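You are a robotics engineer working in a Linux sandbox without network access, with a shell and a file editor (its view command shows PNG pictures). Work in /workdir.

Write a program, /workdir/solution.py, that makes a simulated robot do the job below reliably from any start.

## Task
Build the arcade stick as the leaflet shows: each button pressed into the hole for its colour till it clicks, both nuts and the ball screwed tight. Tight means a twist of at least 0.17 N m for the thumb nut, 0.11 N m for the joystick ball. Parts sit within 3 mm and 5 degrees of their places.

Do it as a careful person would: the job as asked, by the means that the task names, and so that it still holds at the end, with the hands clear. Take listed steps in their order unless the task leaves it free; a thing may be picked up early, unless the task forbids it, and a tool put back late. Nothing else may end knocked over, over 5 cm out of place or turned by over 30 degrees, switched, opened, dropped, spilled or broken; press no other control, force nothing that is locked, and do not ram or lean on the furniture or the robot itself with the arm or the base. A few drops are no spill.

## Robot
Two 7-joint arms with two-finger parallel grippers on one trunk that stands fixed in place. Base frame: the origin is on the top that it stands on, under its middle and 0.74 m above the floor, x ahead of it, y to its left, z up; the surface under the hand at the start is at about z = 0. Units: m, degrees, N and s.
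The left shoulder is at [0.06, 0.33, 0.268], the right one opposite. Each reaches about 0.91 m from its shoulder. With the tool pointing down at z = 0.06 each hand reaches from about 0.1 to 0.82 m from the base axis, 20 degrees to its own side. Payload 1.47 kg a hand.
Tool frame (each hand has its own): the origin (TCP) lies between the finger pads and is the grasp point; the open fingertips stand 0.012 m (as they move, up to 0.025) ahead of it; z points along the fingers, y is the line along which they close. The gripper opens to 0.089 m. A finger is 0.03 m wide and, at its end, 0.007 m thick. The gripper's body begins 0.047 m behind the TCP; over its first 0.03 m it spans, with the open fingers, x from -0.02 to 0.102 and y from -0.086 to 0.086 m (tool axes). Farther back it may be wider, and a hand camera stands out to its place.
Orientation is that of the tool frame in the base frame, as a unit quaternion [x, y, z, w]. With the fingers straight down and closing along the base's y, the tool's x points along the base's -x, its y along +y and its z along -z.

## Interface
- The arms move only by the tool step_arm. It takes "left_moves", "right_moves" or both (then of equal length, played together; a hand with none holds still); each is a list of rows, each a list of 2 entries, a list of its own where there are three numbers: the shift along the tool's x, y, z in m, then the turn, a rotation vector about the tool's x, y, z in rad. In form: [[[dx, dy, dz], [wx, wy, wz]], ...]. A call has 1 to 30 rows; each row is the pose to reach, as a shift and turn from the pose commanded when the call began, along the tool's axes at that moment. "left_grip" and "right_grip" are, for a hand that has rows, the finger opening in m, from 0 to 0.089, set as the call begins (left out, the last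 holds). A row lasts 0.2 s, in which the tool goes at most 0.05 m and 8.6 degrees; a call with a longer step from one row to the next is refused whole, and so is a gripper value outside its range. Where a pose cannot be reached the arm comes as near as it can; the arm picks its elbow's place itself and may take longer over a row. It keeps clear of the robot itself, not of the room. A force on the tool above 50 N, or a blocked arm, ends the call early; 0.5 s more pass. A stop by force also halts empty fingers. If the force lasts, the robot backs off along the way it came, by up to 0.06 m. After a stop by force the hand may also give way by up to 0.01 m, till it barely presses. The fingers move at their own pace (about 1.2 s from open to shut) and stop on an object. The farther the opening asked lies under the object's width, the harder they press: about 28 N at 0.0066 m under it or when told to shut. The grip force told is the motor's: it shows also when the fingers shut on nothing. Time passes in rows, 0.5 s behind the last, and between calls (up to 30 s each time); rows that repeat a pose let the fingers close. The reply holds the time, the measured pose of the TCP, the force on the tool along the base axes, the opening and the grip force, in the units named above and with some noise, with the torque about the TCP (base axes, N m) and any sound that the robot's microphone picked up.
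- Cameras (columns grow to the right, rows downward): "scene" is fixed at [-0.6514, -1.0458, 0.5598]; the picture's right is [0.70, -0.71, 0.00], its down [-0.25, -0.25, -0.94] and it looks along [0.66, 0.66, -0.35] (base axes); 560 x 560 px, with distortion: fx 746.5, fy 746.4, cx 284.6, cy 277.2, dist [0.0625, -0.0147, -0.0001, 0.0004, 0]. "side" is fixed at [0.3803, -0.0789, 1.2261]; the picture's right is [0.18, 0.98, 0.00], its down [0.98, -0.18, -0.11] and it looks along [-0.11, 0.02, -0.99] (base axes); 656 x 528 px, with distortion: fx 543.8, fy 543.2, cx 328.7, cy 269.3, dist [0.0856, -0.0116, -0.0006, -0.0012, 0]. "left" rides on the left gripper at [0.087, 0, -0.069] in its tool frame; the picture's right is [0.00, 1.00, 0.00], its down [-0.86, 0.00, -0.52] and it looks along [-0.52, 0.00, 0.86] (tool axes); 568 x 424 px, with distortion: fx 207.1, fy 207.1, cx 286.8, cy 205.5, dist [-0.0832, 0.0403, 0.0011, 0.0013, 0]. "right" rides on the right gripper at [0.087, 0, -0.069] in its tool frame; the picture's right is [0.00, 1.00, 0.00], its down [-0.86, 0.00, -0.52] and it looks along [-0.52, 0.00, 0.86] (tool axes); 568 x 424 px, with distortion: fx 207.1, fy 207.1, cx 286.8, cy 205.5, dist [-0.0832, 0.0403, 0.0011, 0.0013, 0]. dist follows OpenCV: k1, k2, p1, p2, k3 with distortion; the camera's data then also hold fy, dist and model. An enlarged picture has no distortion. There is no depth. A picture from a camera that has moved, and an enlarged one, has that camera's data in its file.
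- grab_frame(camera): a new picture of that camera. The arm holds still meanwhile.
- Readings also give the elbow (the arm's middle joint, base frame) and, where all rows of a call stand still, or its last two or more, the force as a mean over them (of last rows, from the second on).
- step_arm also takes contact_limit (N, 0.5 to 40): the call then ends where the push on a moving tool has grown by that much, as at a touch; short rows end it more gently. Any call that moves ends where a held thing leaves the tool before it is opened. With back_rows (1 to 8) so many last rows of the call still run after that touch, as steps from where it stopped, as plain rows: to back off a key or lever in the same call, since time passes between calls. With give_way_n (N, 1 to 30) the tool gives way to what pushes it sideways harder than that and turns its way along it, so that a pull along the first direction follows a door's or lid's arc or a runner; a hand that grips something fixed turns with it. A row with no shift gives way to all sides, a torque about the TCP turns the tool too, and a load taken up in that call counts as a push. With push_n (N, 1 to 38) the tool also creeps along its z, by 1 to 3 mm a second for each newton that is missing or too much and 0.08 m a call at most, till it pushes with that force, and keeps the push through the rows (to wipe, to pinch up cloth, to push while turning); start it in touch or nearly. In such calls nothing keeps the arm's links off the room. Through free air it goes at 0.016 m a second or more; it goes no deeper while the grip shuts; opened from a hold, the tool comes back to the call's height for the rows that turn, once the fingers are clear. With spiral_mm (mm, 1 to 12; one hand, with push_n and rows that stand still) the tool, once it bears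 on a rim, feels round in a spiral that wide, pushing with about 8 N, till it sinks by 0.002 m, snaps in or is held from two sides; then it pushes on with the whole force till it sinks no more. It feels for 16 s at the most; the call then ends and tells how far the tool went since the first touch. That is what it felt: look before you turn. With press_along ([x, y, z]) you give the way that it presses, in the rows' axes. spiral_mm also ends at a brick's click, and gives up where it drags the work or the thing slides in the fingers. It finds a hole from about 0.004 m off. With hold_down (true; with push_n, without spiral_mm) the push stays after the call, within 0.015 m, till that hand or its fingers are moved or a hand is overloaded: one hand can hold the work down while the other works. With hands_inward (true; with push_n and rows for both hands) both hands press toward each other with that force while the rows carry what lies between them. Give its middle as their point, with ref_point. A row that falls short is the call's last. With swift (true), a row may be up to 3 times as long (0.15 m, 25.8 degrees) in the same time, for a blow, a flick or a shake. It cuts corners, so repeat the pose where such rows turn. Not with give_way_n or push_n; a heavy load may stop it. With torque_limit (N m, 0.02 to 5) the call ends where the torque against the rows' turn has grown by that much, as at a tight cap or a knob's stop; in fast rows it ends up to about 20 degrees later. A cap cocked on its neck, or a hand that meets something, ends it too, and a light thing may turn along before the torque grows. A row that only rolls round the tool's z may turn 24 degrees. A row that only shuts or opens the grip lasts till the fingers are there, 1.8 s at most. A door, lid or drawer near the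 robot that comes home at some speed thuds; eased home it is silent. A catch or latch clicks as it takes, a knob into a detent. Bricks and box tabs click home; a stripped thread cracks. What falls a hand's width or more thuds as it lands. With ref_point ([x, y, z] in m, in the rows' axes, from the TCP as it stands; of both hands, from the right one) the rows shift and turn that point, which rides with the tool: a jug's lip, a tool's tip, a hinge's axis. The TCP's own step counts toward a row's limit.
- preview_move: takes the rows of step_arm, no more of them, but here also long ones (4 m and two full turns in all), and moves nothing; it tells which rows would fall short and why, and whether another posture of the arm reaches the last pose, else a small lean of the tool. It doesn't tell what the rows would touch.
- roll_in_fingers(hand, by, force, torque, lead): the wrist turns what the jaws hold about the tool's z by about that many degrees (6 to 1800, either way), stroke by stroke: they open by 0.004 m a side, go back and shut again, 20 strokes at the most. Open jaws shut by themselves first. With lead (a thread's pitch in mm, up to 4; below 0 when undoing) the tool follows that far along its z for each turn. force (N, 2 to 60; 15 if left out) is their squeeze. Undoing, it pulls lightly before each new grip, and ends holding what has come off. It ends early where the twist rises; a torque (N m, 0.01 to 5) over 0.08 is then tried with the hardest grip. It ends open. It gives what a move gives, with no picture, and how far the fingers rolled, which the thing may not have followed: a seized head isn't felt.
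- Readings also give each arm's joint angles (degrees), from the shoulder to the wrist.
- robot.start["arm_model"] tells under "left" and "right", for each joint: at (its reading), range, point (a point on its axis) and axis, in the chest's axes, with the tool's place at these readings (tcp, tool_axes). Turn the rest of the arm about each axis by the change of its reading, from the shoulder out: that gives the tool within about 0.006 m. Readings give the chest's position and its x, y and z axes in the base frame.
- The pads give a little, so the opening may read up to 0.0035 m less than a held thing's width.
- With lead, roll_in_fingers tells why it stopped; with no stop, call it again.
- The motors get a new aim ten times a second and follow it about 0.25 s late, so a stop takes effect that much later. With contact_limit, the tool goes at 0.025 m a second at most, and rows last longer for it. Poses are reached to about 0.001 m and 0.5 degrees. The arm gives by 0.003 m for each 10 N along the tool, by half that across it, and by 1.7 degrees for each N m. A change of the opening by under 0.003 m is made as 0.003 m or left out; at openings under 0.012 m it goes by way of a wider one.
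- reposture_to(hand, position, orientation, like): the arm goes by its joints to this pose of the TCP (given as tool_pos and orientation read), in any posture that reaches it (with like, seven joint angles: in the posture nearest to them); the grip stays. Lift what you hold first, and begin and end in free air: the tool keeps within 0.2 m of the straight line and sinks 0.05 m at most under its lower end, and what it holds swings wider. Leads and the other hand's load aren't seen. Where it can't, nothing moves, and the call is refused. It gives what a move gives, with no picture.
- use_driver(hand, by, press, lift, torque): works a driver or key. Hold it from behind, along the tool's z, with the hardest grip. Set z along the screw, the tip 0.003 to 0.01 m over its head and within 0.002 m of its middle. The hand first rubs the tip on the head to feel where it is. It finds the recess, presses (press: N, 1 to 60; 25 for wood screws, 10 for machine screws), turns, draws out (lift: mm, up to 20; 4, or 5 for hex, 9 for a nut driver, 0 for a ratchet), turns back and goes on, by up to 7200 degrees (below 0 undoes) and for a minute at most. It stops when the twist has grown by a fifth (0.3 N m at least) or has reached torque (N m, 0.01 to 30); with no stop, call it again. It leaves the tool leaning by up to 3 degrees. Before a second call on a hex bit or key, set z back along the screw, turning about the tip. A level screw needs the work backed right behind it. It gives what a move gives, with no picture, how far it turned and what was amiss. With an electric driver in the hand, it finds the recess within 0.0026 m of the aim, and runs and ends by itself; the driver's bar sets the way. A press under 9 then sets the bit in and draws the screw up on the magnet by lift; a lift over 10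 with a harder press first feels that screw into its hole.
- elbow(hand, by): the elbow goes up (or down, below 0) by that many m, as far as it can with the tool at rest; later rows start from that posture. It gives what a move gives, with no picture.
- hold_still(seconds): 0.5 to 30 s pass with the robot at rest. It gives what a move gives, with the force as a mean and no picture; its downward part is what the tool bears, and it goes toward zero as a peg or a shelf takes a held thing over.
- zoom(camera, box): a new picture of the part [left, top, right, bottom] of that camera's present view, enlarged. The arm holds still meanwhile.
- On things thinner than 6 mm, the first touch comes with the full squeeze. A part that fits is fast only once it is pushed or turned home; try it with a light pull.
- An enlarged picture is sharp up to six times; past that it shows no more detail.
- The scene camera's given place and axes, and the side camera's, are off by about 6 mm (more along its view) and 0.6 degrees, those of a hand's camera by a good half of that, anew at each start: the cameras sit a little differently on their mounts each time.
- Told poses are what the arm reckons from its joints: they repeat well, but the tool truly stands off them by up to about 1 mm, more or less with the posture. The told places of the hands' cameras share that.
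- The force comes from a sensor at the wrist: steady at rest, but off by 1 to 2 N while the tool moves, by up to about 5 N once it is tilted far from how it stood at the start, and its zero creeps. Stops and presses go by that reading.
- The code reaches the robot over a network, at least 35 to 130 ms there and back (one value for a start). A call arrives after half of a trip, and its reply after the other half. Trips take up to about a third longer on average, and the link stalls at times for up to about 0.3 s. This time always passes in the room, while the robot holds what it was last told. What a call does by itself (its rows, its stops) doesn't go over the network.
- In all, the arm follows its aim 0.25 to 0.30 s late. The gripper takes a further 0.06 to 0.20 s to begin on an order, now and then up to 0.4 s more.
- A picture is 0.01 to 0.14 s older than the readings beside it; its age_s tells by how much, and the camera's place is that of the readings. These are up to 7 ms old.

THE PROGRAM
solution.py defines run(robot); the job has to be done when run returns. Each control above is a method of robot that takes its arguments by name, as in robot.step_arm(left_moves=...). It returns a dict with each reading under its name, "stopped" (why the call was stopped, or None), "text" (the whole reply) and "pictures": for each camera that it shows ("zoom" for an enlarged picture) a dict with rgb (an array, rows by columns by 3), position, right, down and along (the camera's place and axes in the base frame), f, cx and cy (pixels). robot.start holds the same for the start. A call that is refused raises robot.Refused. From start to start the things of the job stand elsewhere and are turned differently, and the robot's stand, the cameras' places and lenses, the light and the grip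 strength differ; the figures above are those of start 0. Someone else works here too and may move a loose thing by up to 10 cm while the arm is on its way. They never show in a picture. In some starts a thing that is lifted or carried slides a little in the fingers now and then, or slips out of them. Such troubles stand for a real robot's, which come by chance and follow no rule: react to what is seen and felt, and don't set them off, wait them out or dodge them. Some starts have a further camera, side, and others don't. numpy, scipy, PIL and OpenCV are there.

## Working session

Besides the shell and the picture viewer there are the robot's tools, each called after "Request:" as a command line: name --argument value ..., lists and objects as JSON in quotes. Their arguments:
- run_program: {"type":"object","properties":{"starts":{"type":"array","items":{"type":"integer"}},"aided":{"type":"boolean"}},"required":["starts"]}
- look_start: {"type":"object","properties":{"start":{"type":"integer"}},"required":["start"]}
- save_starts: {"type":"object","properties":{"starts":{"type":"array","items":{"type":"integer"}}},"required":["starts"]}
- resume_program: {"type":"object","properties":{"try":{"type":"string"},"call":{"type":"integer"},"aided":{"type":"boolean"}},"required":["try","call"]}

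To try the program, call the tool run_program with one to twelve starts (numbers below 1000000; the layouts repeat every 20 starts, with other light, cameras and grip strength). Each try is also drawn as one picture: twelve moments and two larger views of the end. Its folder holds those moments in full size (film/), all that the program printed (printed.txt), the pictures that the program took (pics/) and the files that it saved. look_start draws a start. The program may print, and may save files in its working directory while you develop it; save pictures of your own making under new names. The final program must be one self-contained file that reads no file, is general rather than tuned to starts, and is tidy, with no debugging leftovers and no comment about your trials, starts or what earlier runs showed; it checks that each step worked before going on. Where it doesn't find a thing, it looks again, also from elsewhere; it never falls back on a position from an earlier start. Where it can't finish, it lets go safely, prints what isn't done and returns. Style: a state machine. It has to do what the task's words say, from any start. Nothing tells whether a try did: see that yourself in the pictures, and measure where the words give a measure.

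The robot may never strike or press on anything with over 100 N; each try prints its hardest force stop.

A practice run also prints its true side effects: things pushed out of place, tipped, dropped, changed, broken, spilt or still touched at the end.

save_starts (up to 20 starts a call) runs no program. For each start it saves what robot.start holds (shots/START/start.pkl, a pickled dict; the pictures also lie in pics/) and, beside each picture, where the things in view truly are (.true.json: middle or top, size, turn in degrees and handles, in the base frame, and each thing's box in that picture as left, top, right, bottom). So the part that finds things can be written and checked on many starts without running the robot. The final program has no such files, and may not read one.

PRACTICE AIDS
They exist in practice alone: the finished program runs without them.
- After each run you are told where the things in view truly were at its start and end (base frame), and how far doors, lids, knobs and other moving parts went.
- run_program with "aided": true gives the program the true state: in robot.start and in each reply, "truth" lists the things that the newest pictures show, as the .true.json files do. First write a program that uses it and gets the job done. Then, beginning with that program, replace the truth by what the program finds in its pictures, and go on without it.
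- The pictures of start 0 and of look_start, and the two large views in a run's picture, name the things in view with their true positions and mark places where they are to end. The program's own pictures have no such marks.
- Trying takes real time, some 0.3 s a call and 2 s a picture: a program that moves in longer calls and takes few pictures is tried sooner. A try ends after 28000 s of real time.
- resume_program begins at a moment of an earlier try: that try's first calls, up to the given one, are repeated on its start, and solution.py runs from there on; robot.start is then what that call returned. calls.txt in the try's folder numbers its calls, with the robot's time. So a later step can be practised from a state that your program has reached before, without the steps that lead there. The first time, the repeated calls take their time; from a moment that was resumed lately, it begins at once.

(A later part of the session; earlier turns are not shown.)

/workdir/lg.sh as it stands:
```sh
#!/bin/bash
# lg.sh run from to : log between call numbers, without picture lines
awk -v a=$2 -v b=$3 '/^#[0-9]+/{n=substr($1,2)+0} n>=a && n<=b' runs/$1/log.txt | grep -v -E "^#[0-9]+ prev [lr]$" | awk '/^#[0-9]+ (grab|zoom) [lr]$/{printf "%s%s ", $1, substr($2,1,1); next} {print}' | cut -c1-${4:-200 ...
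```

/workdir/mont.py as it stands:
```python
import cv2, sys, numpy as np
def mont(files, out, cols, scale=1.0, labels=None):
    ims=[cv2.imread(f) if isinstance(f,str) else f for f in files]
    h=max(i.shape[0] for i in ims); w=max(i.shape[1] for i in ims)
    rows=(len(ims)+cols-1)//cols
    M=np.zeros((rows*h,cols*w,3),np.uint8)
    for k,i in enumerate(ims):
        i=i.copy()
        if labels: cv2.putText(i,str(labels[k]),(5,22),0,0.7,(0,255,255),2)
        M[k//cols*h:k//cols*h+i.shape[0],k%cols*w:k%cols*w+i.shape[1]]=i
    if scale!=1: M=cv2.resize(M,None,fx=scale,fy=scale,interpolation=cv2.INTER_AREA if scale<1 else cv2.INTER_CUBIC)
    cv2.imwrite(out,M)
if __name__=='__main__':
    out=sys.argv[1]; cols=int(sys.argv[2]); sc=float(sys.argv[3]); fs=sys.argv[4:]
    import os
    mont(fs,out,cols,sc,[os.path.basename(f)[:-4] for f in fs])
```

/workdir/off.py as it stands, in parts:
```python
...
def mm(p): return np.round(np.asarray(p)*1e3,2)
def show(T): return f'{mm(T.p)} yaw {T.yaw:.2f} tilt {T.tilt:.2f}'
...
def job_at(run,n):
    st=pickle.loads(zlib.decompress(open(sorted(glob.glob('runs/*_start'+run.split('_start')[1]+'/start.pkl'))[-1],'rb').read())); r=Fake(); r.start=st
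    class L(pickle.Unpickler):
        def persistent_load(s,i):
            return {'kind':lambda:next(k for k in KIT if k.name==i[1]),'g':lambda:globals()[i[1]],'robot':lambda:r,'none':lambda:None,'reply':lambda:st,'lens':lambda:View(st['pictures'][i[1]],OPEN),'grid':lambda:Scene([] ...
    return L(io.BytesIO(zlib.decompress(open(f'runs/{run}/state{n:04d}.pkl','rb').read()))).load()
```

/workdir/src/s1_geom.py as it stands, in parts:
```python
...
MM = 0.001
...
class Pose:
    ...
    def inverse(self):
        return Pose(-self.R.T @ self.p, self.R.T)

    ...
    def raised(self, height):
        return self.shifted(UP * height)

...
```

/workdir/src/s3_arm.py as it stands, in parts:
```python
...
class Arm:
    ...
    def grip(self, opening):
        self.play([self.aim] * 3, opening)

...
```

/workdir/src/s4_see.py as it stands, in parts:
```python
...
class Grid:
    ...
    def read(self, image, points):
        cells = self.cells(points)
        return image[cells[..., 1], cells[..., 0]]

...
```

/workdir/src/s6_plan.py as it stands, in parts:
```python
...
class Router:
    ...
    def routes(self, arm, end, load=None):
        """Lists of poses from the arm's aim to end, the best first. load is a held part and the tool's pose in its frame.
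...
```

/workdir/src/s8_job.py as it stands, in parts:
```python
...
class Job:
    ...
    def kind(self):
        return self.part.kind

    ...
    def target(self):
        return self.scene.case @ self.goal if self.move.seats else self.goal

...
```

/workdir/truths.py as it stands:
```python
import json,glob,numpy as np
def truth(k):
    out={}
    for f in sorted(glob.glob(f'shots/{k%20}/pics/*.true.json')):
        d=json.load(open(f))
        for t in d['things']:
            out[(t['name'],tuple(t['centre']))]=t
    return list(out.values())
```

```bash
cd /workdir && sed -n 818,1060p runs/064_start183/log.txt | cut -c1-210 | grep -v -E "^#[0-9]* (prev|grab|zoom) [lr]$|fit find_fallen|fit <genexpr>" | head -150
```

```text
#548 892s step r  p 236.3,51.6,200.5 q 55,-8,10,130,1,57,-10 F 0,-0,0 w 31.2/0 
#549 893s step r grip=0.044 p 236.4,51.6,200.5 q 55,-8,10,130,2,58,-11 F 0,-0,0 w 43.9/0 
#550 896s repo r  p 458.0,-195.6,199.9 q 20,-8,-1,130,0,58,48 F 0,-0,0 w 43.9/0 
#552 898s step r  p 495.8,-183.5,136.7 q 19,5,-1,127,0,48,48 F 0,-0,0 w 43.9/0 
== LOCATE after #552 
>>  fit locate teal button [ 495.8 -184.2   -4. ] yaw 150.0 tilt 0.0 moved [-0.6  0.6 -1.1] sup 0.24 n 17
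!! TROUBLE locate the teal button is not where it was
== RECOVER after #555 
#556 902s step r  p 495.8,-183.4,142.2 q 19,4,-1,127,0,49,48 F 0,-0,0 w 43.9/0 
== SEARCH after #556 
#558 904s step r  p 457.8,-195.9,200.2 q 19,-8,-0,130,0,58,48 F 0,0,0 w 43.9/0 
#559 905s repo r  p 495.9,-183.5,200.3 q 20,-0,-2,122,0,58,-0 F 0,-0,0 w 43.9/0 
>>  add teal button [ 493.1 -180.4   -0.7] yaw 0.0 tilt 0.0
== CHOOSE after #562 
== APPROACH after #562 teal button right cost 7.5 seats False stance 0/0 from [ 493.1 -180.4   -0.7] yaw 180.0 tilt 0.0 to [270. -40.   0.] yaw -105.8 tilt 0.0
#564 916s step r  p 458.1,-195.7,200.0 q 20,-8,-2,130,0,58,0 F 0,-0,0 w 43.9/0 
#565 917s repo r  p 457.2,-192.7,200.0 q 19,-8,0,130,0,58,19 F 0,-0,0 w 43.9/0 
#567 919s step r  p 493.0,-180.7,139.2 q 19,4,0,127,0,48,19 F 0,0,0 w 43.9/0 
== LOCATE after #567 
>>  fit locate teal button [ 493.1 -180.1   -0.5] yaw 180.0 tilt 0.0 moved [ 0.  -0.3  0.1] sup 0.90 n 63
#572 935s step r lim=8 p 493.1,-180.1,84.3 q 19,10,0,130,0,40,19 F 0,-0,0 w 43.9/0 
>>  fit locate teal button [ 492.9 -180.1   -1.3] yaw 180.0 tilt 0.0 moved [ 0.2  0.  -0.7] sup 0.88 n 129
== PICK after #573 
#574 938s step r lim=6 p 493.2,-180.2,49.0 q 19,15,0,131,0,34,19 F 0,-0,0 w 43.9/0 
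#575 940s step r grip=0.0 p 493.2,-180.2,49.1 q 19,15,0,131,0,34,19 F 0,-0,1 w 24.5/28 
#576 941s step r lim=12 p 492.6,-180.5,56.4 q 19,14,0,131,0,35,19 F 0,0,0 w 24.5/28 
== CARRY after #577 
#579 946s step r  p 270.2,-87.7,56.2 q 38,-8,11,159,3,29,-17 F 0,-0,0 w 24.5/28 
#580 947s step r  p 270.0,-63.3,55.9 q 40,-4,12,155,2,30,-19 F 0,0,0 w 0.0/21 stopped in row 3 (right hand): the force on the tool passed its limit at 50 N (the readings are from after the stop)
!! TROUBLE carry the right hand was stopped short: stopped in row 3 (right hand): the force on the tool passed its limit at 50 N (the readings are from after the stop); the commanded pose is now the measured on
== RECOVER after #580 foot [23.8  6.6  4.6]
#581 949s step r grip=0.0315 p 270.0,-63.8,55.8 q 40,-5,12,155,2,30,-19 F 0,-0,0 w 31.9/0 
#582 950s step r  p 269.5,-63.9,116.4 q 40,-15,12,152,4,43,-21 F 0,-0,0 w 31.9/0 
== SEARCH after #582 
#584 952s step r  p 269.7,-64.6,200.5 q 40,-24,11,145,5,60,-22 F 0,-0,0 w 31.9/0 
#585 953s repo r  p 269.7,-64.5,199.4 q 50,-24,1,145,1,59,-0 F 0,-0,0 w 31.9/0 
>>  add teal button [255.6 -62.7  -0.4] yaw 0.0 tilt 0.0
== CHOOSE after #592 
== APPROACH after #592 teal button left cost 4.5 seats True stance 0/155 from [255.6 -62.7  -0.4] yaw -15.0 tilt 0.0 to [212.3 216.1  29.2] yaw 14.2 tilt 0.0
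#593 987s repo r  p 221.4,-673.8,329.4 q -66,-19,1,120,0,80,-0 F 0,-0,0 w 31.9/0 
#594 989s step l grip=0.044 p 264.0,650.7,330.4 q -58,-19,0,119,0,80,-0 F -0,-0,-1 w 43.9/0 
#595 992s repo l  p 247.6,-46.4,199.8 q 61,-8,3,130,0,57,-132 F -0,-0,-1 w 43.9/0 
#597 994s step l  p 255.5,-63.0,139.5 q 60,1,3,131,-0,48,-131 F -0,-0,-1 w 43.9/0 
== LOCATE after #597 
>>  fit locate teal button [256.  -60.3  -0.5] yaw -15.0 tilt 0.0 moved [-0.3  2.5 -0.1] sup 0.80 n 56
#601 1000s step l lim=8 p 256.0,-60.3,84.8 q 60,7,4,135,-1,38,-131 F -0,-0,-0 w 43.9/0 
>>  fit locate teal button [256.  -60.3  -0.3] yaw -15.0 tilt 0.0 moved [ 0.  -0.1  0.2] sup 0.82 n 120
== PICK after #602 
#603 1002s step l lim=6 p 256.2,-59.6,49.6 q 59,12,4,136,-2,32,-130 F -0,-1,-1 w 43.9/0 
#604 1004s step l grip=0.0 p 256.2,-59.6,49.7 q 59,12,4,136,-2,32,-130 F -0,-1,-1 w 24.5/28 
#605 1005s step l lim=12 p 256.8,-60.7,56.4 q 59,11,4,136,-2,33,-130 F -0,-0,-1 w 24.5/28 
== CARRY after #606 
#608 1010s step l  p 286.1,168.2,115.6 q 45,-29,-11,164,-7,45,-124 F -0,-0,-0 w 0.0/22 stopped in row 17 (left hand): the held thing left the tool
!! TROUBLE carry the left hand was stopped short: stopped in row 17 (left hand): the held thing left the tool; the commanded pose is now the measured one
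== RECOVER after #608 foot [ 60.5 -64.1  34.7]
#609 1012s step l grip=0.0315 p 286.1,168.4,115.6 q 45,-29,-11,164,-7,45,-124 F -0,-1,-1 w 31.9/0 
#610 1013s step l  p 285.6,168.8,139.7 q 45,-33,-10,162,-7,51,-124 F -0,-1,-1 w 31.9/0 
== SEARCH after #610 
#612 1014s step l  p 285.9,168.3,200.4 q 45,-39,-9,155,-6,64,-124 F -0,-0,-1 w 31.9/0 
#613 1018s repo l  p 287.0,168.5,199.8 q 35,-38,0,155,-0,63,0 F -0,-0,-1 w 31.9/0 
>>  add teal button [299.4 148.9  64.2] yaw 19.9 tilt 83.9
== CHOOSE after #617 
== APPROACH after #617 teal button left cost 9.1 seats False stance 0/0 from [299.4 148.9  64.2] yaw -165.6 tilt 83.9 to [250. -80.   0.] yaw 104.2 tilt 0.0
#618 1050s step l grip=0.053 p 286.9,168.5,199.7 q 35,-38,0,155,-0,63,-0 F -0,-0,-1 w 52.8/0 
#619 1052s repo l  p 329.8,156.3,200.1 q 20,-7,0,129,17,83,29 F -0,-1,-1 w 52.8/0 
#621 1053s step l  p 329.7,156.8,172.3 q 20,-5,0,132,17,79,28 F -1,-0,-1 w 52.8/0 
== LOCATE after #621 
>>  fit locate teal button [300.6 148.4  63.8] yaw -165.6 tilt 77.9 moved [-0.5  0.8  1.1] sup 0.89 n 68
#627 1069s step l lim=8 p 329.0,155.0,119.8 q 21,-4,2,140,16,65,28 F -1,-1,-1 w 52.8/0 
>>  fit locate teal button [300.2 148.3  64.5] yaw -165.6 tilt 82.4 moved [ 0.7 -0.  -0.3] sup 0.91 n 136
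== PICK after #628 
#629 1072s step l lim=6 p 330.2,156.3,83.0 q 21,4,2,138,19,62,24 F -1,-1,-0 w 52.8/0 
#630 1074s step l grip=0.0 p 330.2,156.3,83.0 q 21,4,2,138,19,62,24 F -1,-1,-0 w 32.9/28 
#631 1075s step l lim=12 p 330.4,155.5,90.1 q 21,3,2,138,18,64,24 F -1,-1,-1 w 32.9/28 
== CARRY after #632 
#634 1081s step l  p 317.6,7.2,52.5 q 31,8,20,141,-6,32,8 F -0,-1,-1 w 32.9/28 
#635 1085s step l  p 247.3,-65.9,47.5 q 25,37,28,161,-12,-62,-24 F -0,-1,-0 w 32.9/28 
== SET_DOWN after #635 
#636 1087s step l lim=4 p 247.2,-66.2,32.7 q 26,41,27,160,-12,-65,-26 F -1,-0,0 w 32.9/28 stopped in row 2 (left hand): TOUCH
#637 1088s step l grip=0.0399 p 247.2,-66.3,32.7 q 26,41,27,160,-12,-65,-26 F -1,-1,-1 w 39.6/0 
#638 1090s step l  p 247.0,-65.2,77.8 q 23,28,31,164,-13,-57,-20 F -1,-1,-1 w 39.6/0 
== SEARCH after #638 
#640 1092s step l  p 239.4,-49.2,200.2 q 11,-14,30,165,-57,-40,33 F -1,-1,-1 w 39.6/0 
#641 1096s repo l  p 263.8,650.6,329.8 q -58,-19,0,120,0,80,0 F -0,-1,-1 w 39.6/0 
#642 1099s repo r  p 250.4,-79.4,199.8 q 51,-29,2,149,0,60,-0 F 0,-0,-0 w 31.9/0 
>>  add teal button [250.1 -82.4  -0.4] yaw 0.0 tilt 0.0
== CHOOSE after #648 
== APPROACH after #648 teal button left cost 4.5 seats True stance 0/155 from [250.1 -82.4  -0.4] yaw -15.0 tilt 0.0 to [212.3 216.1  29.2] yaw 14.2 tilt 0.0
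#649 1128s repo r  p 221.1,-674.4,330.0 q -66,-19,1,119,0,80,-0 F 0,-0,0 w 31.9/0 
#650 1129s step l grip=0.044 p 264.4,650.6,329.9 q -58,-19,0,120,0,80,0 F -0,-1,-1 w 43.7/0 
#651 1133s repo l  p 235.8,-52.0,200.0 q 60,-7,5,130,1,58,-130 F -0,-1,-1 w 43.7/0 
#653 1135s step l  p 250.5,-81.9,139.5 q 59,4,6,128,-1,48,-129 F -0,-0,-1 w 43.7/0 
== LOCATE after #653 
>>  fit locate teal button [251.  -80.   -0.7] yaw -15.0 tilt 0.0 moved [ 0.2  2.5 -0.3] sup 0.83 n 58
#657 1140s step l lim=8 p 250.8,-80.3,84.8 q 63,10,2,131,-1,39,-129 F -0,-0,-1 w 43.7/0 
>>  fit locate teal button [251.  -80.1  -0.9] yaw -15.0 tilt 0.0 moved [ 0.1 -0.1 -0.2] sup 0.86 n 126
== PICK after #658 
#659 1143s step l lim=6 p 251.2,-80.0,49.1 q 63,14,2,132,-1,34,-129 F -0,-1,-1 w 43.7/0 
#660 1144s step l grip=0.0 p 251.1,-80.1,49.1 q 63,14,2,132,-1,34,-129 F -0,-0,-1 w 24.5/28 
#661 1146s step l lim=12 p 251.3,-80.3,56.0 q 63,13,2,132,-1,35,-129 F -0,-1,-1 w 24.5/28 
== CARRY after #662 
#664 1151s step l  p 262.0,215.7,115.2 q 39,-42,-11,171,-10,51,-122 F -0,-0,-1 w 24.5/28 
#665 1153s step l  p 227.2,214.8,118.4 q 42,-54,-8,176,-9,57,-122 F -0,-1,0 w 0.0/22 stopped in row 3 (left hand): the held thing left the tool
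!! TROUBLE carry the left hand was stopped short: stopped in row 3 (left hand): the held thing left the tool; the commanded pose is now the measured one
== RECOVER after #665 foot [15.8 -4.4 38.3]
#666 1154s step l grip=0.0315 p 227.3,214.8,118.4 q 42,-54,-8,176,-9,57,-122 F -0,-1,-1 w 31.9/0 
#667 1156s step l  p 226.9,214.8,139.6 q 42,-57,-8,174,-8,63,-122 F -0,-0,-1 w 31.9/0 
== SEARCH after #667 
#669 1158s step l  p 276.5,181.3,199.9 q 44,-43,-8,157,-7,65,-123 F -0,-0,-1 w 31.9/0 
#670 1161s repo l  p 275.5,183.9,200.5 q 34,-42,1,157,0,65,-0 F -0,-0,-1 w 31.9/0 
#676 1208s repo l  p 275.1,183.9,200.2 q 32,-42,2,157,2,65,119 F -0,-0,-1 w 31.9/0 
>>  add teal button [233.2 237.7  64.8] yaw 141.3 tilt 85.6
== CHOOSE after #679 
== APPROACH after #679 teal button left cost 25.8 seats False stance 0/0 from [233.2 237.7  64.8] yaw 132.3 tilt 85.6 to [238.6 -85.3  16.4] yaw 24.8 tilt 90.0
#680 1233s step l grip=0.05 p 275.2,183.9,200.2 q 32,-42,2,157,2,65,119 F -1,-0,-1 w 49.9/0 
#681 1235s repo l  p 293.3,213.5,200.1 q 28,-38,-0,154,-2,68,71 F -1,-1,-1 w 49.9/0 
#683 1237s step l  p 224.3,247.6,174.9 q 28,-59,0,168,-1,75,71 F -1,-0,-1 w 49.9/0 
== LOCATE after #683 
>>  fit locate teal button [233.9 237.8  66.7] yaw 130.9 tilt 88.3 moved [-1.9 -0.6 -0.2] sup 0.90 n 60
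#687 1247s step l lim=8 p 223.6,247.9,121.5 q 27,-59,0,177,-0,64,71 F -0,-0,-1 w 49.9/0 
>>  fit locate teal button [233.8 237.7  66.3] yaw 130.7 tilt 88.4 moved [0.4 0.1 0. ] sup 0.87 n 117
== PICK after #688 
#689 1250s step l lim=6 p 223.6,247.7,85.9 q 36,-54,-14,181,-14,54,81 F -0,-0,-1 w 49.9/0 
#690 1251s step l grip=0.0 p 223.8,247.6,86.1 q 36,-54,-14,181,-14,54,81 F -0,-0,-1 w 31.2/28 
#691 1252s step l lim=12 p 223.6,247.6,93.1 q 36,-55,-13,180,-14,57,81 F -0,-0,-1 w 31.2/28 
== CARRY after #692 
#694 1258s step l  p 279.3,7.8,63.4 q 70,3,-14,145,1,32,16 F -0,-0,-1 w 31.2/28 
#695 1260s step l  p 254.1,-77.8,50.5 q 75,14,-10,132,4,34,-4 F -0,-0,-1 w 31.2/28 
== SET_DOWN after #695 
#696 1262s step l lim=4 p 253.5,-77.8,36.6 q 74,16,-9,133,5,32,-4 F -1,0,0 w 31.2/28 stopped in row 2 (left hand): TOUCH
#697 1264s step l grip=0.0382 p 253.6,-78.0,36.5 q 74,16,-9,133,5,32,-4 F -0,-0,-1 w 37.9/0 
#698 1265s step l  p 253.9,-77.8,81.3 q 74,10,-10,132,2,39,-2 F -0,-0,-1 w 37.9/0 
== SEARCH after #698 
#700 1267s step l  p 240.4,-49.2,199.9 q 73,-8,-8,130,-2,58,0 F -0,-0,-1 w 37.9/0 
#701 1270s repo l  p 263.7,650.5,329.6 q -58,-19,0,120,0,80,0 F -1,-0,-1 w 37.9/0 
#702 1274s repo r  p 250.3,-78.5,199.5 q 51,-29,2,149,1,60,-0 F 0,-0,0 w 31.9/0 
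>>  add teal button [235.7 -81.9  10.2] yaw 38.6 tilt 82.9
== CHOOSE after #708 
== APPROACH after #708 teal button left cost 10.1 seats False stance 0/0 from [235.7 -81.9  10.2] yaw -155.9 tilt 82.9 to [250. -80.   0.] yaw 14.2 tilt 0.0
#709 1301s repo r  p 221.0,-674.5,330.3 q -66,-19,1,119,1,80,-0 F 0,-0,0 w 31.9/0 
#710 1302s step l grip=0.053 p 264.4,650.1,329.4 q -58,-19,0,120,-0,80,0 F -1,-0,-1 w 53.3/0 
#711 1306s repo l  p 245.2,-41.8,199.6 q 52,-7,5,130,18,61,71 F -1,-0,-1 w 53.3/0 
#713 1308s step l  p 260.5,-71.0,120.1 q 52,6,6,129,19,49,69 F -1,-0,-1 w 53.3/0 
== LOCATE after #713 
>>  fit locate teal button [235.4 -80.5  12.9] yaw -155.9 tilt 82.6 moved [ 2.6 -1.4  0.6] sup 0.94 n 77
#717 1317s step l lim=8 p 260.3,-69.4,67.8 q 52,12,7,131,21,41,66 F -1,-0,-1 w 53.3/0 
```

```bash
cd /workdir && cat > t24.py <<'E'
exec(open('off.py').read())
job=job_at('064_start183',577)
for p in job.scene.loose: print(p.kind.name,show(p.pose))
arm=job.arm; arm.reply=dict(arm.reply); arm.reply['right_width']=0.0245
paths=job.pilot.router.routes(arm,(job.target@job.grip).raised(14*MM),(job.part,job.grip))
for p in paths[0]: print(show(p),mm((p@job.grip.inverse()).p))
E
python3 t24.py; python3 mont.py my/a.png 3 0.8 runs/064_start183/p0586.jpg runs/064_start183/p0598.jpg runs/064_start183/p0553.jpg runs/064_start183/p0555.jpg
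```

```text
orange button [ 184.11 -195.97   -0.59] yaw 0.00 tilt 0.00
purple button [  24.43 -108.44   -1.38] yaw 0.00 tilt 0.00
washer [ 403.56 -177.93   18.36] yaw 0.00 tilt 0.00
ball [ 592.69 -144.9    -3.21] yaw 0.00 tilt 0.00
sleeve [460.97 151.43  -1.83] yaw 0.00 tilt 0.00
white button [ 101.4  -235.63   -1.18] yaw 0.00 tilt 0.00
[ 492.9  -180.15   56.14] yaw -0.00 tilt 180.00 [ 491.87 -180.63    4.8 ]
[ 478.8  -196.     56.14] yaw 0.35 tilt 180.00 [ 477.77 -196.49    4.8 ]
[ 474.   -212.     56.14] yaw 0.22 tilt 180.00 [ 472.97 -212.49    4.8 ]
[ 468.4  -228.     56.14] yaw 0.03 tilt 180.00 [ 467.36 -228.49    4.8 ]
[ 454.   -244.     56.14] yaw 0.02 tilt 180.00 [ 452.96 -244.49    4.8 ]
[ 438.   -252.     56.14] yaw 1.07 tilt 180.00 [ 436.97 -252.51    4.8 ]
[ 422.   -252.     56.14] yaw 3.27 tilt 180.00 [ 420.99 -252.54    4.8 ]
[ 406.   -252.     56.14] yaw 5.52 tilt 180.00 [ 405.02 -252.58    4.8 ]
[ 390.   -252.     56.14] yaw 7.82 tilt 180.00 [ 389.04 -252.62    4.8 ]
[ 374.   -249.6    56.14] yaw 10.58 tilt 180.00 [ 373.07 -250.27    4.8 ]
[ 358.   -244.8    56.14] yaw 13.87 tilt 180.00 [ 357.11 -245.52    4.8 ]
[ 342.   -232.     56.14] yaw 18.78 tilt 180.00 [ 341.18 -232.79    4.8 ]
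[ 326.   -216.     56.14] yaw 24.52 tilt 180.00 [ 325.26 -216.87    4.8 ]
[ 310.   -200.     56.14] yaw 30.50 tilt 180.00 [ 309.35 -200.94    4.8 ]
[ 294.   -184.     56.14] yaw 36.68 tilt 180.00 [ 293.46 -185.01    4.8 ]
[ 278.   -168.     56.14] yaw 43.04 tilt 180.00 [ 277.58 -169.06    4.8 ]
[ 270.   -152.     56.14] yaw 48.41 tilt 180.00 [ 269.68 -153.1     4.8 ]
[ 270.   -136.     56.14] yaw 52.56 tilt 180.00 [ 269.76 -137.12    4.8 ]
[ 270.   -120.     56.14] yaw 56.52 tilt 180.00 [ 269.83 -121.13    4.8 ]
[ 270.   -104.     56.14] yaw 60.33 tilt 180.00 [ 269.91 -105.14    4.8 ]
[270.   -88.    56.14] yaw 63.98 tilt 180.00 [269.98 -89.14   4.8 ]
[270.   -72.    56.14] yaw 67.48 tilt 180.00 [270.05 -73.14   4.8 ]
[270.   -56.    56.14] yaw 70.86 tilt 180.00 [270.12 -57.14   4.8 ]
[269.81 -38.87  56.14] yaw 74.25 tilt 180.00 [270.  -40.    4.8]
[269.81 -38.87  65.34] yaw 74.25 tilt 180.00 [270. -40.  14.]
```

View /workdir/my/a.png

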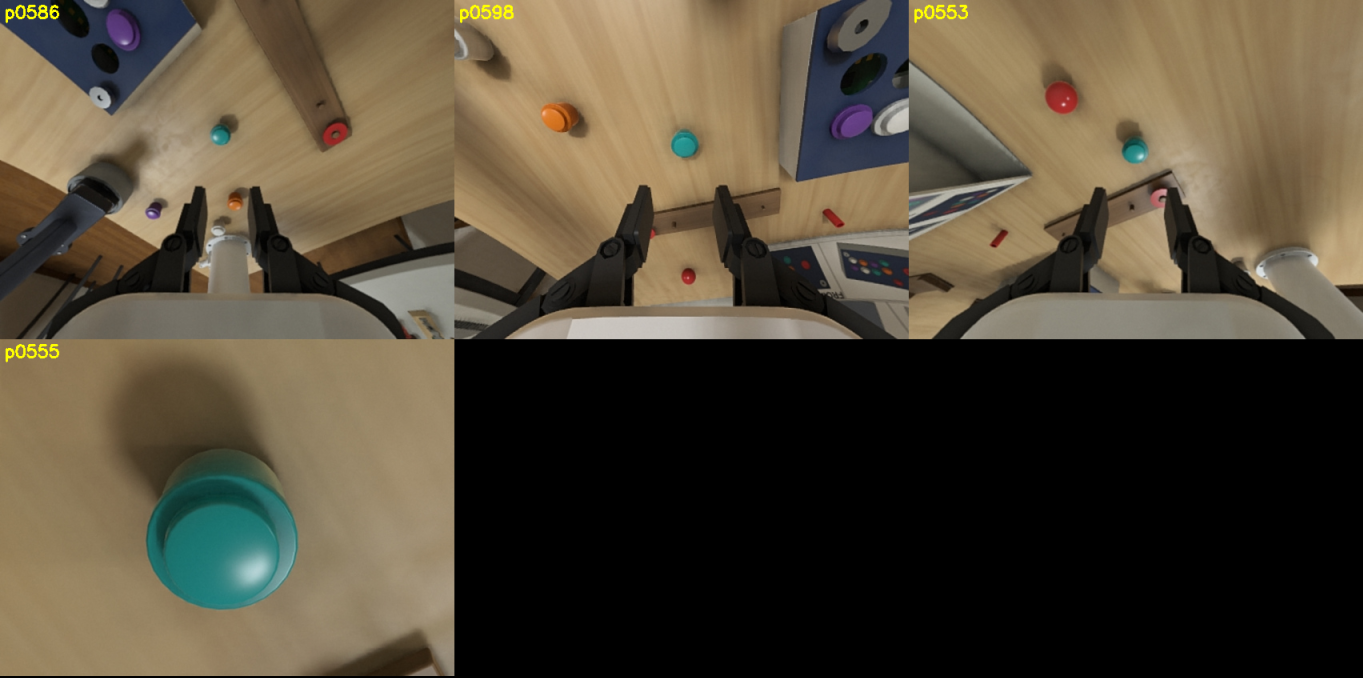

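```bash
cd /workdir && for r in 180 181 186; do echo "--- $r"; grep -v -E "^#[0-9]* (grab|zoom) [lr]$|fit " runs/064_start$r/log.txt | awk '/^== APPROACH/{buf=""} {buf=buf"\n"substr($0,1,250)} /TROUBLE approach/{print buf}'; done
```

```text
--- 180

== APPROACH after #600 purple button left cost 6.8 seats False stance 0/0 from [ 172.8 -241.9   -2. ] yaw 45.0 tilt 0.0 to [130. -80.   0.] yaw 103.9 tilt 0.0
#601 prev r
#602 990s step r  p 260.2,-39.2,199.9 q 63,-21,-6,142,-3,59,44 F -1,-0,1 w 31.2/0 
#603 994s repo r  p 220.3,-674.9,330.2 q -66,-19,1,119,1,80,-0 F -0,-0,1 w 31.2/0 
#604 996s step l grip=0.053 p 433.9,397.7,330.0 q -10,-19,-0,120,-0,80,0 F -0,0,-0 w 52.8/0 
#605 999s repo l  p 145.1,-81.4,199.9 q 67,-14,2,141,32,47,-87 F -0,0,-0 w 53.3/0 
#606 prev l left hand would fall short: row 6, 7, 8, 9, 10 (row 6: the arm would meet the other arm; short by 0.008 m and 0.0 degrees; another posture of the arm reaches the last pose)
#607 prev l left hand would fall short: row 9, 10, 11, 12 (row 9: the arm would meet the other arm; short by 0.024 m and 0.0 degrees; another posture of the arm reaches the last pose)
#608 reposture_to left REFUSED it found no way there; nothing moved
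#609 reposture_to left REFUSED it found no way there; nothing moved
!! TROUBLE approach the left arm finds no way to its place

== APPROACH after #610 purple button right cost 7.5 seats False stance 0/0 from [ 172.8 -241.9   -2. ] yaw 135.0 tilt 0.0 to [130. -80.   0.] yaw -91.1 tilt 0.0
#611 1005s repo l  p 434.5,397.2,330.2 q -10,-19,-0,119,0,80,-0 F -0,0,-1 w 52.8/0 
#612 1007s step r grip=0.053 p 220.4,-674.5,330.1 q -66,-19,1,120,0,80,-0 F -0,-0,1 w 53.3/0 
#613 1009s repo r  p 274.3,-182.8,199.8 q 12,-29,0,150,26,78,48 F -0,-0,1 w 53.3/0 
#614 prev r right hand would fall short: row 8 (row 8: the arm would meet the robot's body; short by 0.011 m and 0.0 degrees; no clear posture reaches the last pose from here; it does with the tool turned by [-14.0, -1.0, 5.0] degrees about the base 
#615 prev r right hand would fall short: row 8 (row 8: the arm would meet the robot's body; short by 0.011 m and 0.0 degrees; no clear posture reaches the last pose from here; it does with the tool turned by [-14.0, -1.0, 5.0] degrees about the base 
#616 1011s repo r  p 199.4,-233.9,199.4 q 16,-52,-12,163,15,86,52 F -0,-0,1 w 53.3/0 
#617 prev r right hand would fall short: row 5 (row 5: the arm would meet the robot's body; short by 0.011 m and 0.0 degrees; no clear posture reaches the last pose from here; it does with the tool turned by [-14.0, -1.0, 5.0] degrees about the base 
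#618 prev r right hand would fall short: row 12 (row 12: the arm would meet the robot's body; short by 0.011 m and 0.0 degrees; no clear posture reaches the last pose from here; it does with the tool turned by [-14.0, -1.0, 5.0] degrees about the bas
#619 1012s repo r  p 232.8,-211.4,200.0 q 19,-41,-10,158,18,80,52 F -1,-0,1 w 53.3/0 
#620 prev r right hand would fall short: row 6 (row 6: the arm would meet the robot's body; short by 0.01 m and 0.0 degrees; no clear posture reaches the last pose from here; it does with the tool turned by [-14.0, -1.0, 5.0] degrees about the base a
#621 prev r right hand would fall short: row 11 (row 11: the arm would meet the robot's body; short by 0.01 m and 0.0 degrees; no clear posture reaches the last pose from here; it does with the tool turned by [-14.0, -1.0, 5.0] degrees about the base
!! TROUBLE approach the right arm finds no way to its place

== APPROACH after #622 purple button left cost 7.8 seats False stance 0/0 from [ 172.8 -241.9   -2. ] yaw 75.0 tilt 0.0 to [130. -80.   0.] yaw 103.9 tilt 0.0
#623 prev r
#624 1017s step r  p 273.5,-182.6,204.9 q 22,-30,-9,150,22,76,52 F -1,-0,1 w 53.3/0 
#625 1020s repo r  p 220.2,-674.2,329.7 q -66,-19,1,120,0,80,-0 F -1,-0,1 w 53.3/0 
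#626 1022s repo l  p 143.7,-81.6,200.5 q 74,-20,1,150,25,31,-49 F -0,0,-0 w 53.3/0 
#627 prev l left hand would fall short: row 6, 7, 8, 9, 10 (row 6: the arm would meet the other arm; short by 0.017 m and 0.0 degrees; another posture of the arm reaches the last pose)
#628 prev l left hand would fall short: row 8, 9, 10, 11, 12 (row 8: the arm would meet the other arm; short by 0.007 m and 0.0 degrees; another posture of the arm reaches the last pose)
#629 reposture_to left REFUSED it found no way there; nothing moved
#630 reposture_to left REFUSED it found no way there; nothing moved
!! TROUBLE approach the left arm finds no way to its place
--- 181

== APPROACH after #163 panel left cost 5.0 seats True stance -60/0 from [194.3 542.   27.7] yaw -100.9 tilt 0.0 to [249.2 201.1  50. ] yaw -89.8 tilt 0.0
#164 prev l
#165 208s step l  p 313.2,269.9,199.9 q 90,-25,-60,133,156,-62,135 F -0,0,0 w 66.4/0 
#166 210s step l grip=0.0365 p 313.2,269.9,199.9 q 90,-25,-60,133,156,-62,135 F -0,0,0 w 36.3/0 
#167 reposture_to left REFUSED it found no way there; nothing moved
#168 reposture_to left REFUSED it found no way there; nothing moved
!! TROUBLE approach the left arm finds no way to its place
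--- 186

== APPROACH after #141 panel left cost 5.1 seats True stance -60/0 from [165.7 554.8  27.8] yaw -89.7 tilt 0.0 to [248.5 201.3  50.4] yaw -90.4 tilt 0.0
#142 prev l
#143 190s step l  p 313.7,270.1,200.2 q 86,-22,-58,133,158,-61,131 F -0,-0,-0 w 66.3/0 
#144 192s step l grip=0.0365 p 313.6,270.1,200.2 q 86,-22,-58,133,158,-61,131 F -0,-0,-0 w 36.3/0 
#145 reposture_to left REFUSED it found no way there; nothing moved
#146 reposture_to left REFUSED it found no way there; nothing moved
!! TROUBLE approach the left arm finds no way to its place

== APPROACH after #553 teal button right cost 11.0 seats False stance 0/0 from [ 63.4 233.3  -2.8] yaw -90.0 tilt 0.0 to [150. -20.   0.] yaw -29.6 tilt 0.0
#554 prev r
#555 940s step r  p 229.3,47.8,200.1 q 45,-8,20,130,4,60,-13 F 0,0,-0 w 31.2/0 
#556 942s step r grip=0.053 p 229.4,47.7,200.1 q 45,-8,20,130,4,60,-13 F 0,0,-0 w 53.1/0 
#557 944s repo r  p 63.0,103.2,199.7 q 81,-8,8,172,-2,-44,2 F 0,1,1 w 53.1/0 
#558 prev r right hand would fall short: row 8 (row 8: the arm would meet the robot's body; short by 0.01 m and 0.0 degrees; no clear posture reaches the last pose from here; it does with the tool turned by [0.0, 8.0, 13.0] degrees about the base axe
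#559 prev r right hand would fall short: row 12 (row 12: the arm would meet the robot's body; short by 0.01 m and 0.0 degrees; no clear posture reaches the last pose from here; it does with the tool turned by [0.0, 8.0, 13.0] degrees about the base a
#560 946s repo r  p 63.9,218.8,200.1 q 62,11,30,149,6,-38,-9 F 0,1,1 w 53.1/0 
#561 prev r right hand would fall short: row 3 (row 3: the arm would meet the robot's body; short by 0.01 m and 0.0 degrees; no clear posture reaches the last pose from here; it does with the tool turned by [0.0, 8.0, 13.0] degrees about the base axe
#562 prev r right hand would fall short: row 17 (row 17: the arm would meet the robot's body; short by 0.01 m and 0.0 degrees; no clear posture reaches the last pose from here; it does with the tool turned by [0.0, 8.0, 13.0] degrees about the base a
#563 947s repo r  p 64.0,218.2,200.1 q 62,10,30,149,6,-38,-9 F 0,1,1 w 53.1/0 
#564 prev r right hand would fall short: row 3 (row 3: the arm would meet the robot's body; short by 0.011 m and 0.0 degrees; no clear posture reaches the last pose from here; it does with the tool turned by [0.0, 8.0, 13.0] degrees about the base ax
#565 prev r right hand would fall short: row 17 (row 17: the arm would meet the robot's body; short by 0.011 m and 0.0 degrees; no clear posture reaches the last pose from here; it does with the tool turned by [0.0, 8.0, 13.0] degrees about the base 
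!! TROUBLE approach the right arm finds no way to its place

== APPROACH after #566 teal button left cost 11.6 seats False stance 0/0 from [ 63.4 233.3  -2.8] yaw 90.0 tilt 0.0 to [ 70. 120.   0.] yaw 0.4 tilt 0.0
#567 prev r
#568 953s step r  p 62.4,103.4,200.8 q 58,-9,28,172,-9,-44,8 F 0,1,1 w 53.1/0 
!! TROUBLE approach the right hand was stopped short: out of reach
```

```bash
cd /workdir && ./lg.sh 064_start186 568 640 200 | grep -v "fit <genexpr>" | head -60; echo; grep -h "== APPROACH.*\[ *6[0-9]\.[0-9] *23" runs/0[3-6]*/log.txt | cut -c1-190; echo; ./lg.sh 064_start180 630 660 200 | grep "^==\|TROU\|grip"
```

```text
#568 953s step r  p 62.4,103.4,200.8 q 58,-9,28,172,-9,-44,8 F 0,1,1 w 53.1/0 
!! TROUBLE approach the right hand was stopped short: out of reach
== RECOVER after #568 
#569 954s step l grip=0.04 p 258.7,654.1,329.9 q -56,-19,-2,120,-1,80,1 F 0,0,-0 w 39.9/0 
#570 955s step l  p 258.9,654.0,335.0 q -56,-19,-2,119,-1,80,1 F 0,1,-0 w 39.9/0 
== CHOOSE after #570 
== APPROACH after #570 teal button right cost 11.6 seats False stance 0/0 from [ 63.4 233.3  -2.8] yaw 105.0 tilt 0.0 to [150. -20.   0.] yaw 165.4 tilt 0.0
#571 960s repo r  p 64.1,89.9,200.4 q 89,-23,-0,156,24,20,143 F 1,0,1 w 53.1/0 
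#573 963s step r  p 65.8,224.6,124.8 q 92,12,-1,131,42,10,127 F 0,0,0 w 53.1/0 
== LOCATE after #573 
#574g #575z >>  fit locate teal button [ 63.2 235.3  -1.8] yaw 105.0 tilt 0.0 moved [ 1.9 -0.4  1. ] sup 0.89 n 73
#576 968s step r lim=8 p 65.5,226.4,70.6 q 86,21,8,128,59,3,110 F 0,0,1 w 53.1/0 
#577z >>  fit locate teal button [ 63.4 234.9  -1.2] yaw 105.0 tilt 0.0 moved [-0.4 -0.   0.5] sup 0.81 n 139
== PICK after #577 
#578 971s step r lim=6 p 66.2,226.3,36.8 q 78,27,18,125,68,-2,98 F 0,0,1 w 53.1/0 
#579 973s step r grip=0.0 p 66.2,226.1,36.7 q 78,27,18,125,68,-2,98 F 0,0,1 w 32.7/28 
#580 974s step r lim=12 p 65.9,226.4,44.1 q 80,26,16,126,66,-1,101 F 0,0,0 w 32.7/28 
== CARRY after #581 
#583 980s step r  p 160.6,-22.1,52.0 q 53,1,4,150,41,46,39 F -0,0,0 w 32.7/28 
== SET_DOWN after #583 
#584 981s step r lim=4 p 159.9,-22.1,36.8 q 53,4,4,150,42,44,37 F -0,-0,0 w 32.7/29 stopped in row 2 (right hand): TOUCH
#585 983s step r grip=0.0397 p 159.9,-22.1,36.8 q 53,4,4,150,42,44,36 F -0,0,0 w 39.6/0 
#586 984s step r  p 159.7,-22.3,81.7 q 52,-4,4,150,38,51,43 F -0,-0,-0 w 39.6/0 
== SEARCH after #586 
#588 986s step r  p 160.1,-22.5,200.1 q 50,-19,4,143,30,71,54 F -0,0,-0 w 39.6/0 
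#589 988s repo r  p 149.7,-20.2,200.1 q 72,-27,2,147,1,60,-1 F 0,-0,-0 w 39.6/0 
#590g #591z >>  add teal button [152.4 -20.4  -1.5] yaw 0.0 tilt 0.0
#592z #593z #594z == CHOOSE after #594 
== APPROACH after #594 teal button left cost 4.7 seats True stance 0/155 from [152.4 -20.4  -1.5] yaw -30.0 tilt 0.0 to [205.4 219.3  28.8] yaw 15.4 tilt 0.0
#595 1012s repo r  p 220.1,-674.9,330.2 q -66,-19,0,120,0,80,-0 F 0,0,-0 w 39.6/0 
#596 1013s step l grip=0.044 p 258.9,654.0,334.9 q -56,-19,-2,119,-1,80,1 F 0,0,-0 w 44.1/0 
#597 1017s repo l  p 152.3,-20.1,200.3 q 74,-19,1,141,0,58,-135 F 0,0,-0 w 44.1/0 
#599 1018s step l  p 152.4,-20.5,138.3 q 74,-13,1,147,0,46,-135 F 0,0,-0 w 44.1/0 
== LOCATE after #599 
#600g #601z #602z #603z >>  fit locate teal button [153.3 -19.   -0.5] yaw -30.0 tilt 0.0 moved [0.1 1.6 1. ] sup 0.86 n 60
#604 1034s step l lim=8 p 153.5,-18.7,84.5 q 74,-6,2,150,0,36,-135 F 0,0,-0 w 44.1/0 
#605z >>  fit locate teal button [153.3 -19.   -0.4] yaw -30.0 tilt 0.0 moved [-0. -0.  0.] sup 0.41 n 60
!! TROUBLE locate the teal button is not where it was
== RECOVER after #605 
#606 1036s step l  p 153.6,-19.2,140.5 q 73,-14,2,147,0,47,-135 F 0,0,-0 w 44.1/0 
== SEARCH after #606 
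#608 1038s step l  p 153.4,-18.6,200.1 q 73,-19,2,141,1,58,-136 F 0,0,-0 w 44.1/0 
#609 1041s repo l  p 152.9,-20.2,200.0 q 72,-19,3,141,1,58,-1 F 0,0,-0 w 44.1/0 
#610g #611z >>  add teal button [128.   39.7  -0.5] yaw 0.0 tilt 0.0
#612z #613z == CHOOSE after #613 
== APPROACH after #613 teal button left cost 4.9 seats True stance 0/155 from [128.   39.7  -0.5] yaw -15.0 tilt 0.0 to [205.4 219.3  28.8] yaw 15.4 tilt 0.0
#614 1059s repo l  p 127.7,39.3,200.6 q 77,-33,0,152,0,61,-118 F 0,0,-0 w 44.1/0 
#616 1060s step l  p 127.8,39.6,139.9 q 76,-27,1,158,0,49,-118 F 0,0,0 w 44.1/0 
== LOCATE after #616 
#617g #618z >>  fit locate teal button [129.2  38.6  -0.5] yaw -15.0 tilt 0.0 moved [ 1.4 -0.7 -0. ] sup 0.84 n 59
#619 1066s step l lim=8 p 129.3,38.7,84.8 q 76,-18,1,162,0,36,-118 F 0,0,-0 w 44.1/0 
#620z >>  fit locate teal button [129.3  38.5  -1. ] yaw -15.0 tilt 0.0 moved [ 0.2 -0.1 -0.5] sup 0.86 n 126
== PICK after #620 
#621 1068s step l lim=6 p 129.4,38.3,49.1 q 76,-10,1,163,0,27,-118 F 0,0,-0 w 44.1/0 
#622 1070s step l grip=0.0 p 129.4,38.3,49.1 q 76,-10,1,163,0,27,-118 F 0,0,0 w 24.3/28 
#623 1071s step l lim=12 p 129.4,38.4,55.7 q 76,-12,1,163,0,29,-118 F 0,0,-1 w 24.3/28 
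== CARRY after #624 
#626 1077s step l  p 205.9,218.3,105.7 q 56,-62,-25,179,-25,63,-109 F 0,1,-1 w 24.3/28 
== ALIGN after #626 
#627 1078s step l lim=10 p 205.8,218.2,105.7 q 56,-62,-25,179,-25,63,-109 F 0,0,-0 w 24.3/28 

== APPROACH after #615 teal button left cost 6.5 seats False swing 0.0 from [ 61.3 232.2  -3.2] yaw 90.0 tilt 0.0 to [ 70. 120.   0.] yaw 106.1 tilt 0.0
== APPROACH after #575 teal button right cost 10.4 seats False stance 0/0 from [ 64.6 233.9  -1.8] yaw -90.0 tilt 0.0 to [150. -40.   0.] yaw -28.8 tilt 0.0
== APPROACH after #594 teal button right cost 11.5 seats False stance 0/0 from [ 63.4 236.3  -2.1] yaw 105.0 tilt 0.0 to [150. -40.   0.] yaw 166.2 tilt 0.0
== APPROACH after #553 teal button right cost 11.0 seats False stance 0/0 from [ 63.4 233.3  -2.8] yaw -90.0 tilt 0.0 to [150. -20.   0.] yaw -29.6 tilt 0.0
== APPROACH after #566 teal button left cost 11.6 seats False stance 0/0 from [ 63.4 233.3  -2.8] yaw 90.0 tilt 0.0 to [ 70. 120.   0.] yaw 0.4 tilt 0.0
== APPROACH after #570 teal button right cost 11.6 seats False stance 0/0 from [ 63.4 233.3  -2.8] yaw 105.0 tilt 0.0 to [150. -20.   0.] yaw 165.4 tilt 0.0

!! TROUBLE approach the left arm finds no way to its place
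== RECOVER after #630 
== CHOOSE after #631 
== APPROACH after #631 purple button right cost 7.8 seats False stance 0/0 from [ 172.8 -241.9   -2. ] yaw -75.0 tilt 0.0 to [130. -80.   0.] yaw -91.1 tilt 0.0
== LOCATE after #635 
== PICK after #642 
#644 1046s step r grip=0.0 p 172.3,-231.8,37.6 q 59,-21,8,175,-21,51,-23 F -1,-1,2 w 32.9/28 
== CARRY after #646 
== SET_DOWN after #648 
#650 1055s step r grip=0.0399 p 129.7,-70.2,37.4 q 63,8,15,143,-8,59,-4 F -0,-1,1 w 39.6/0 
== SEARCH after #651 
== CHOOSE after #656 
== APPROACH after #656 purple button right cost 2.3 seats True stance 0/0 from [129.8 -79.8  -0.8] yaw -135.0 tilt 0.0 to [275.6 -76.2  29.3] yaw -166.1 tilt 0.0
#657 1070s step r grip=0.044 p 130.0,-80.1,199.6 q 73,-43,1,157,1,65,-1 F -1,-1,1 w 43.7/0 
== LOCATE after #660 
```

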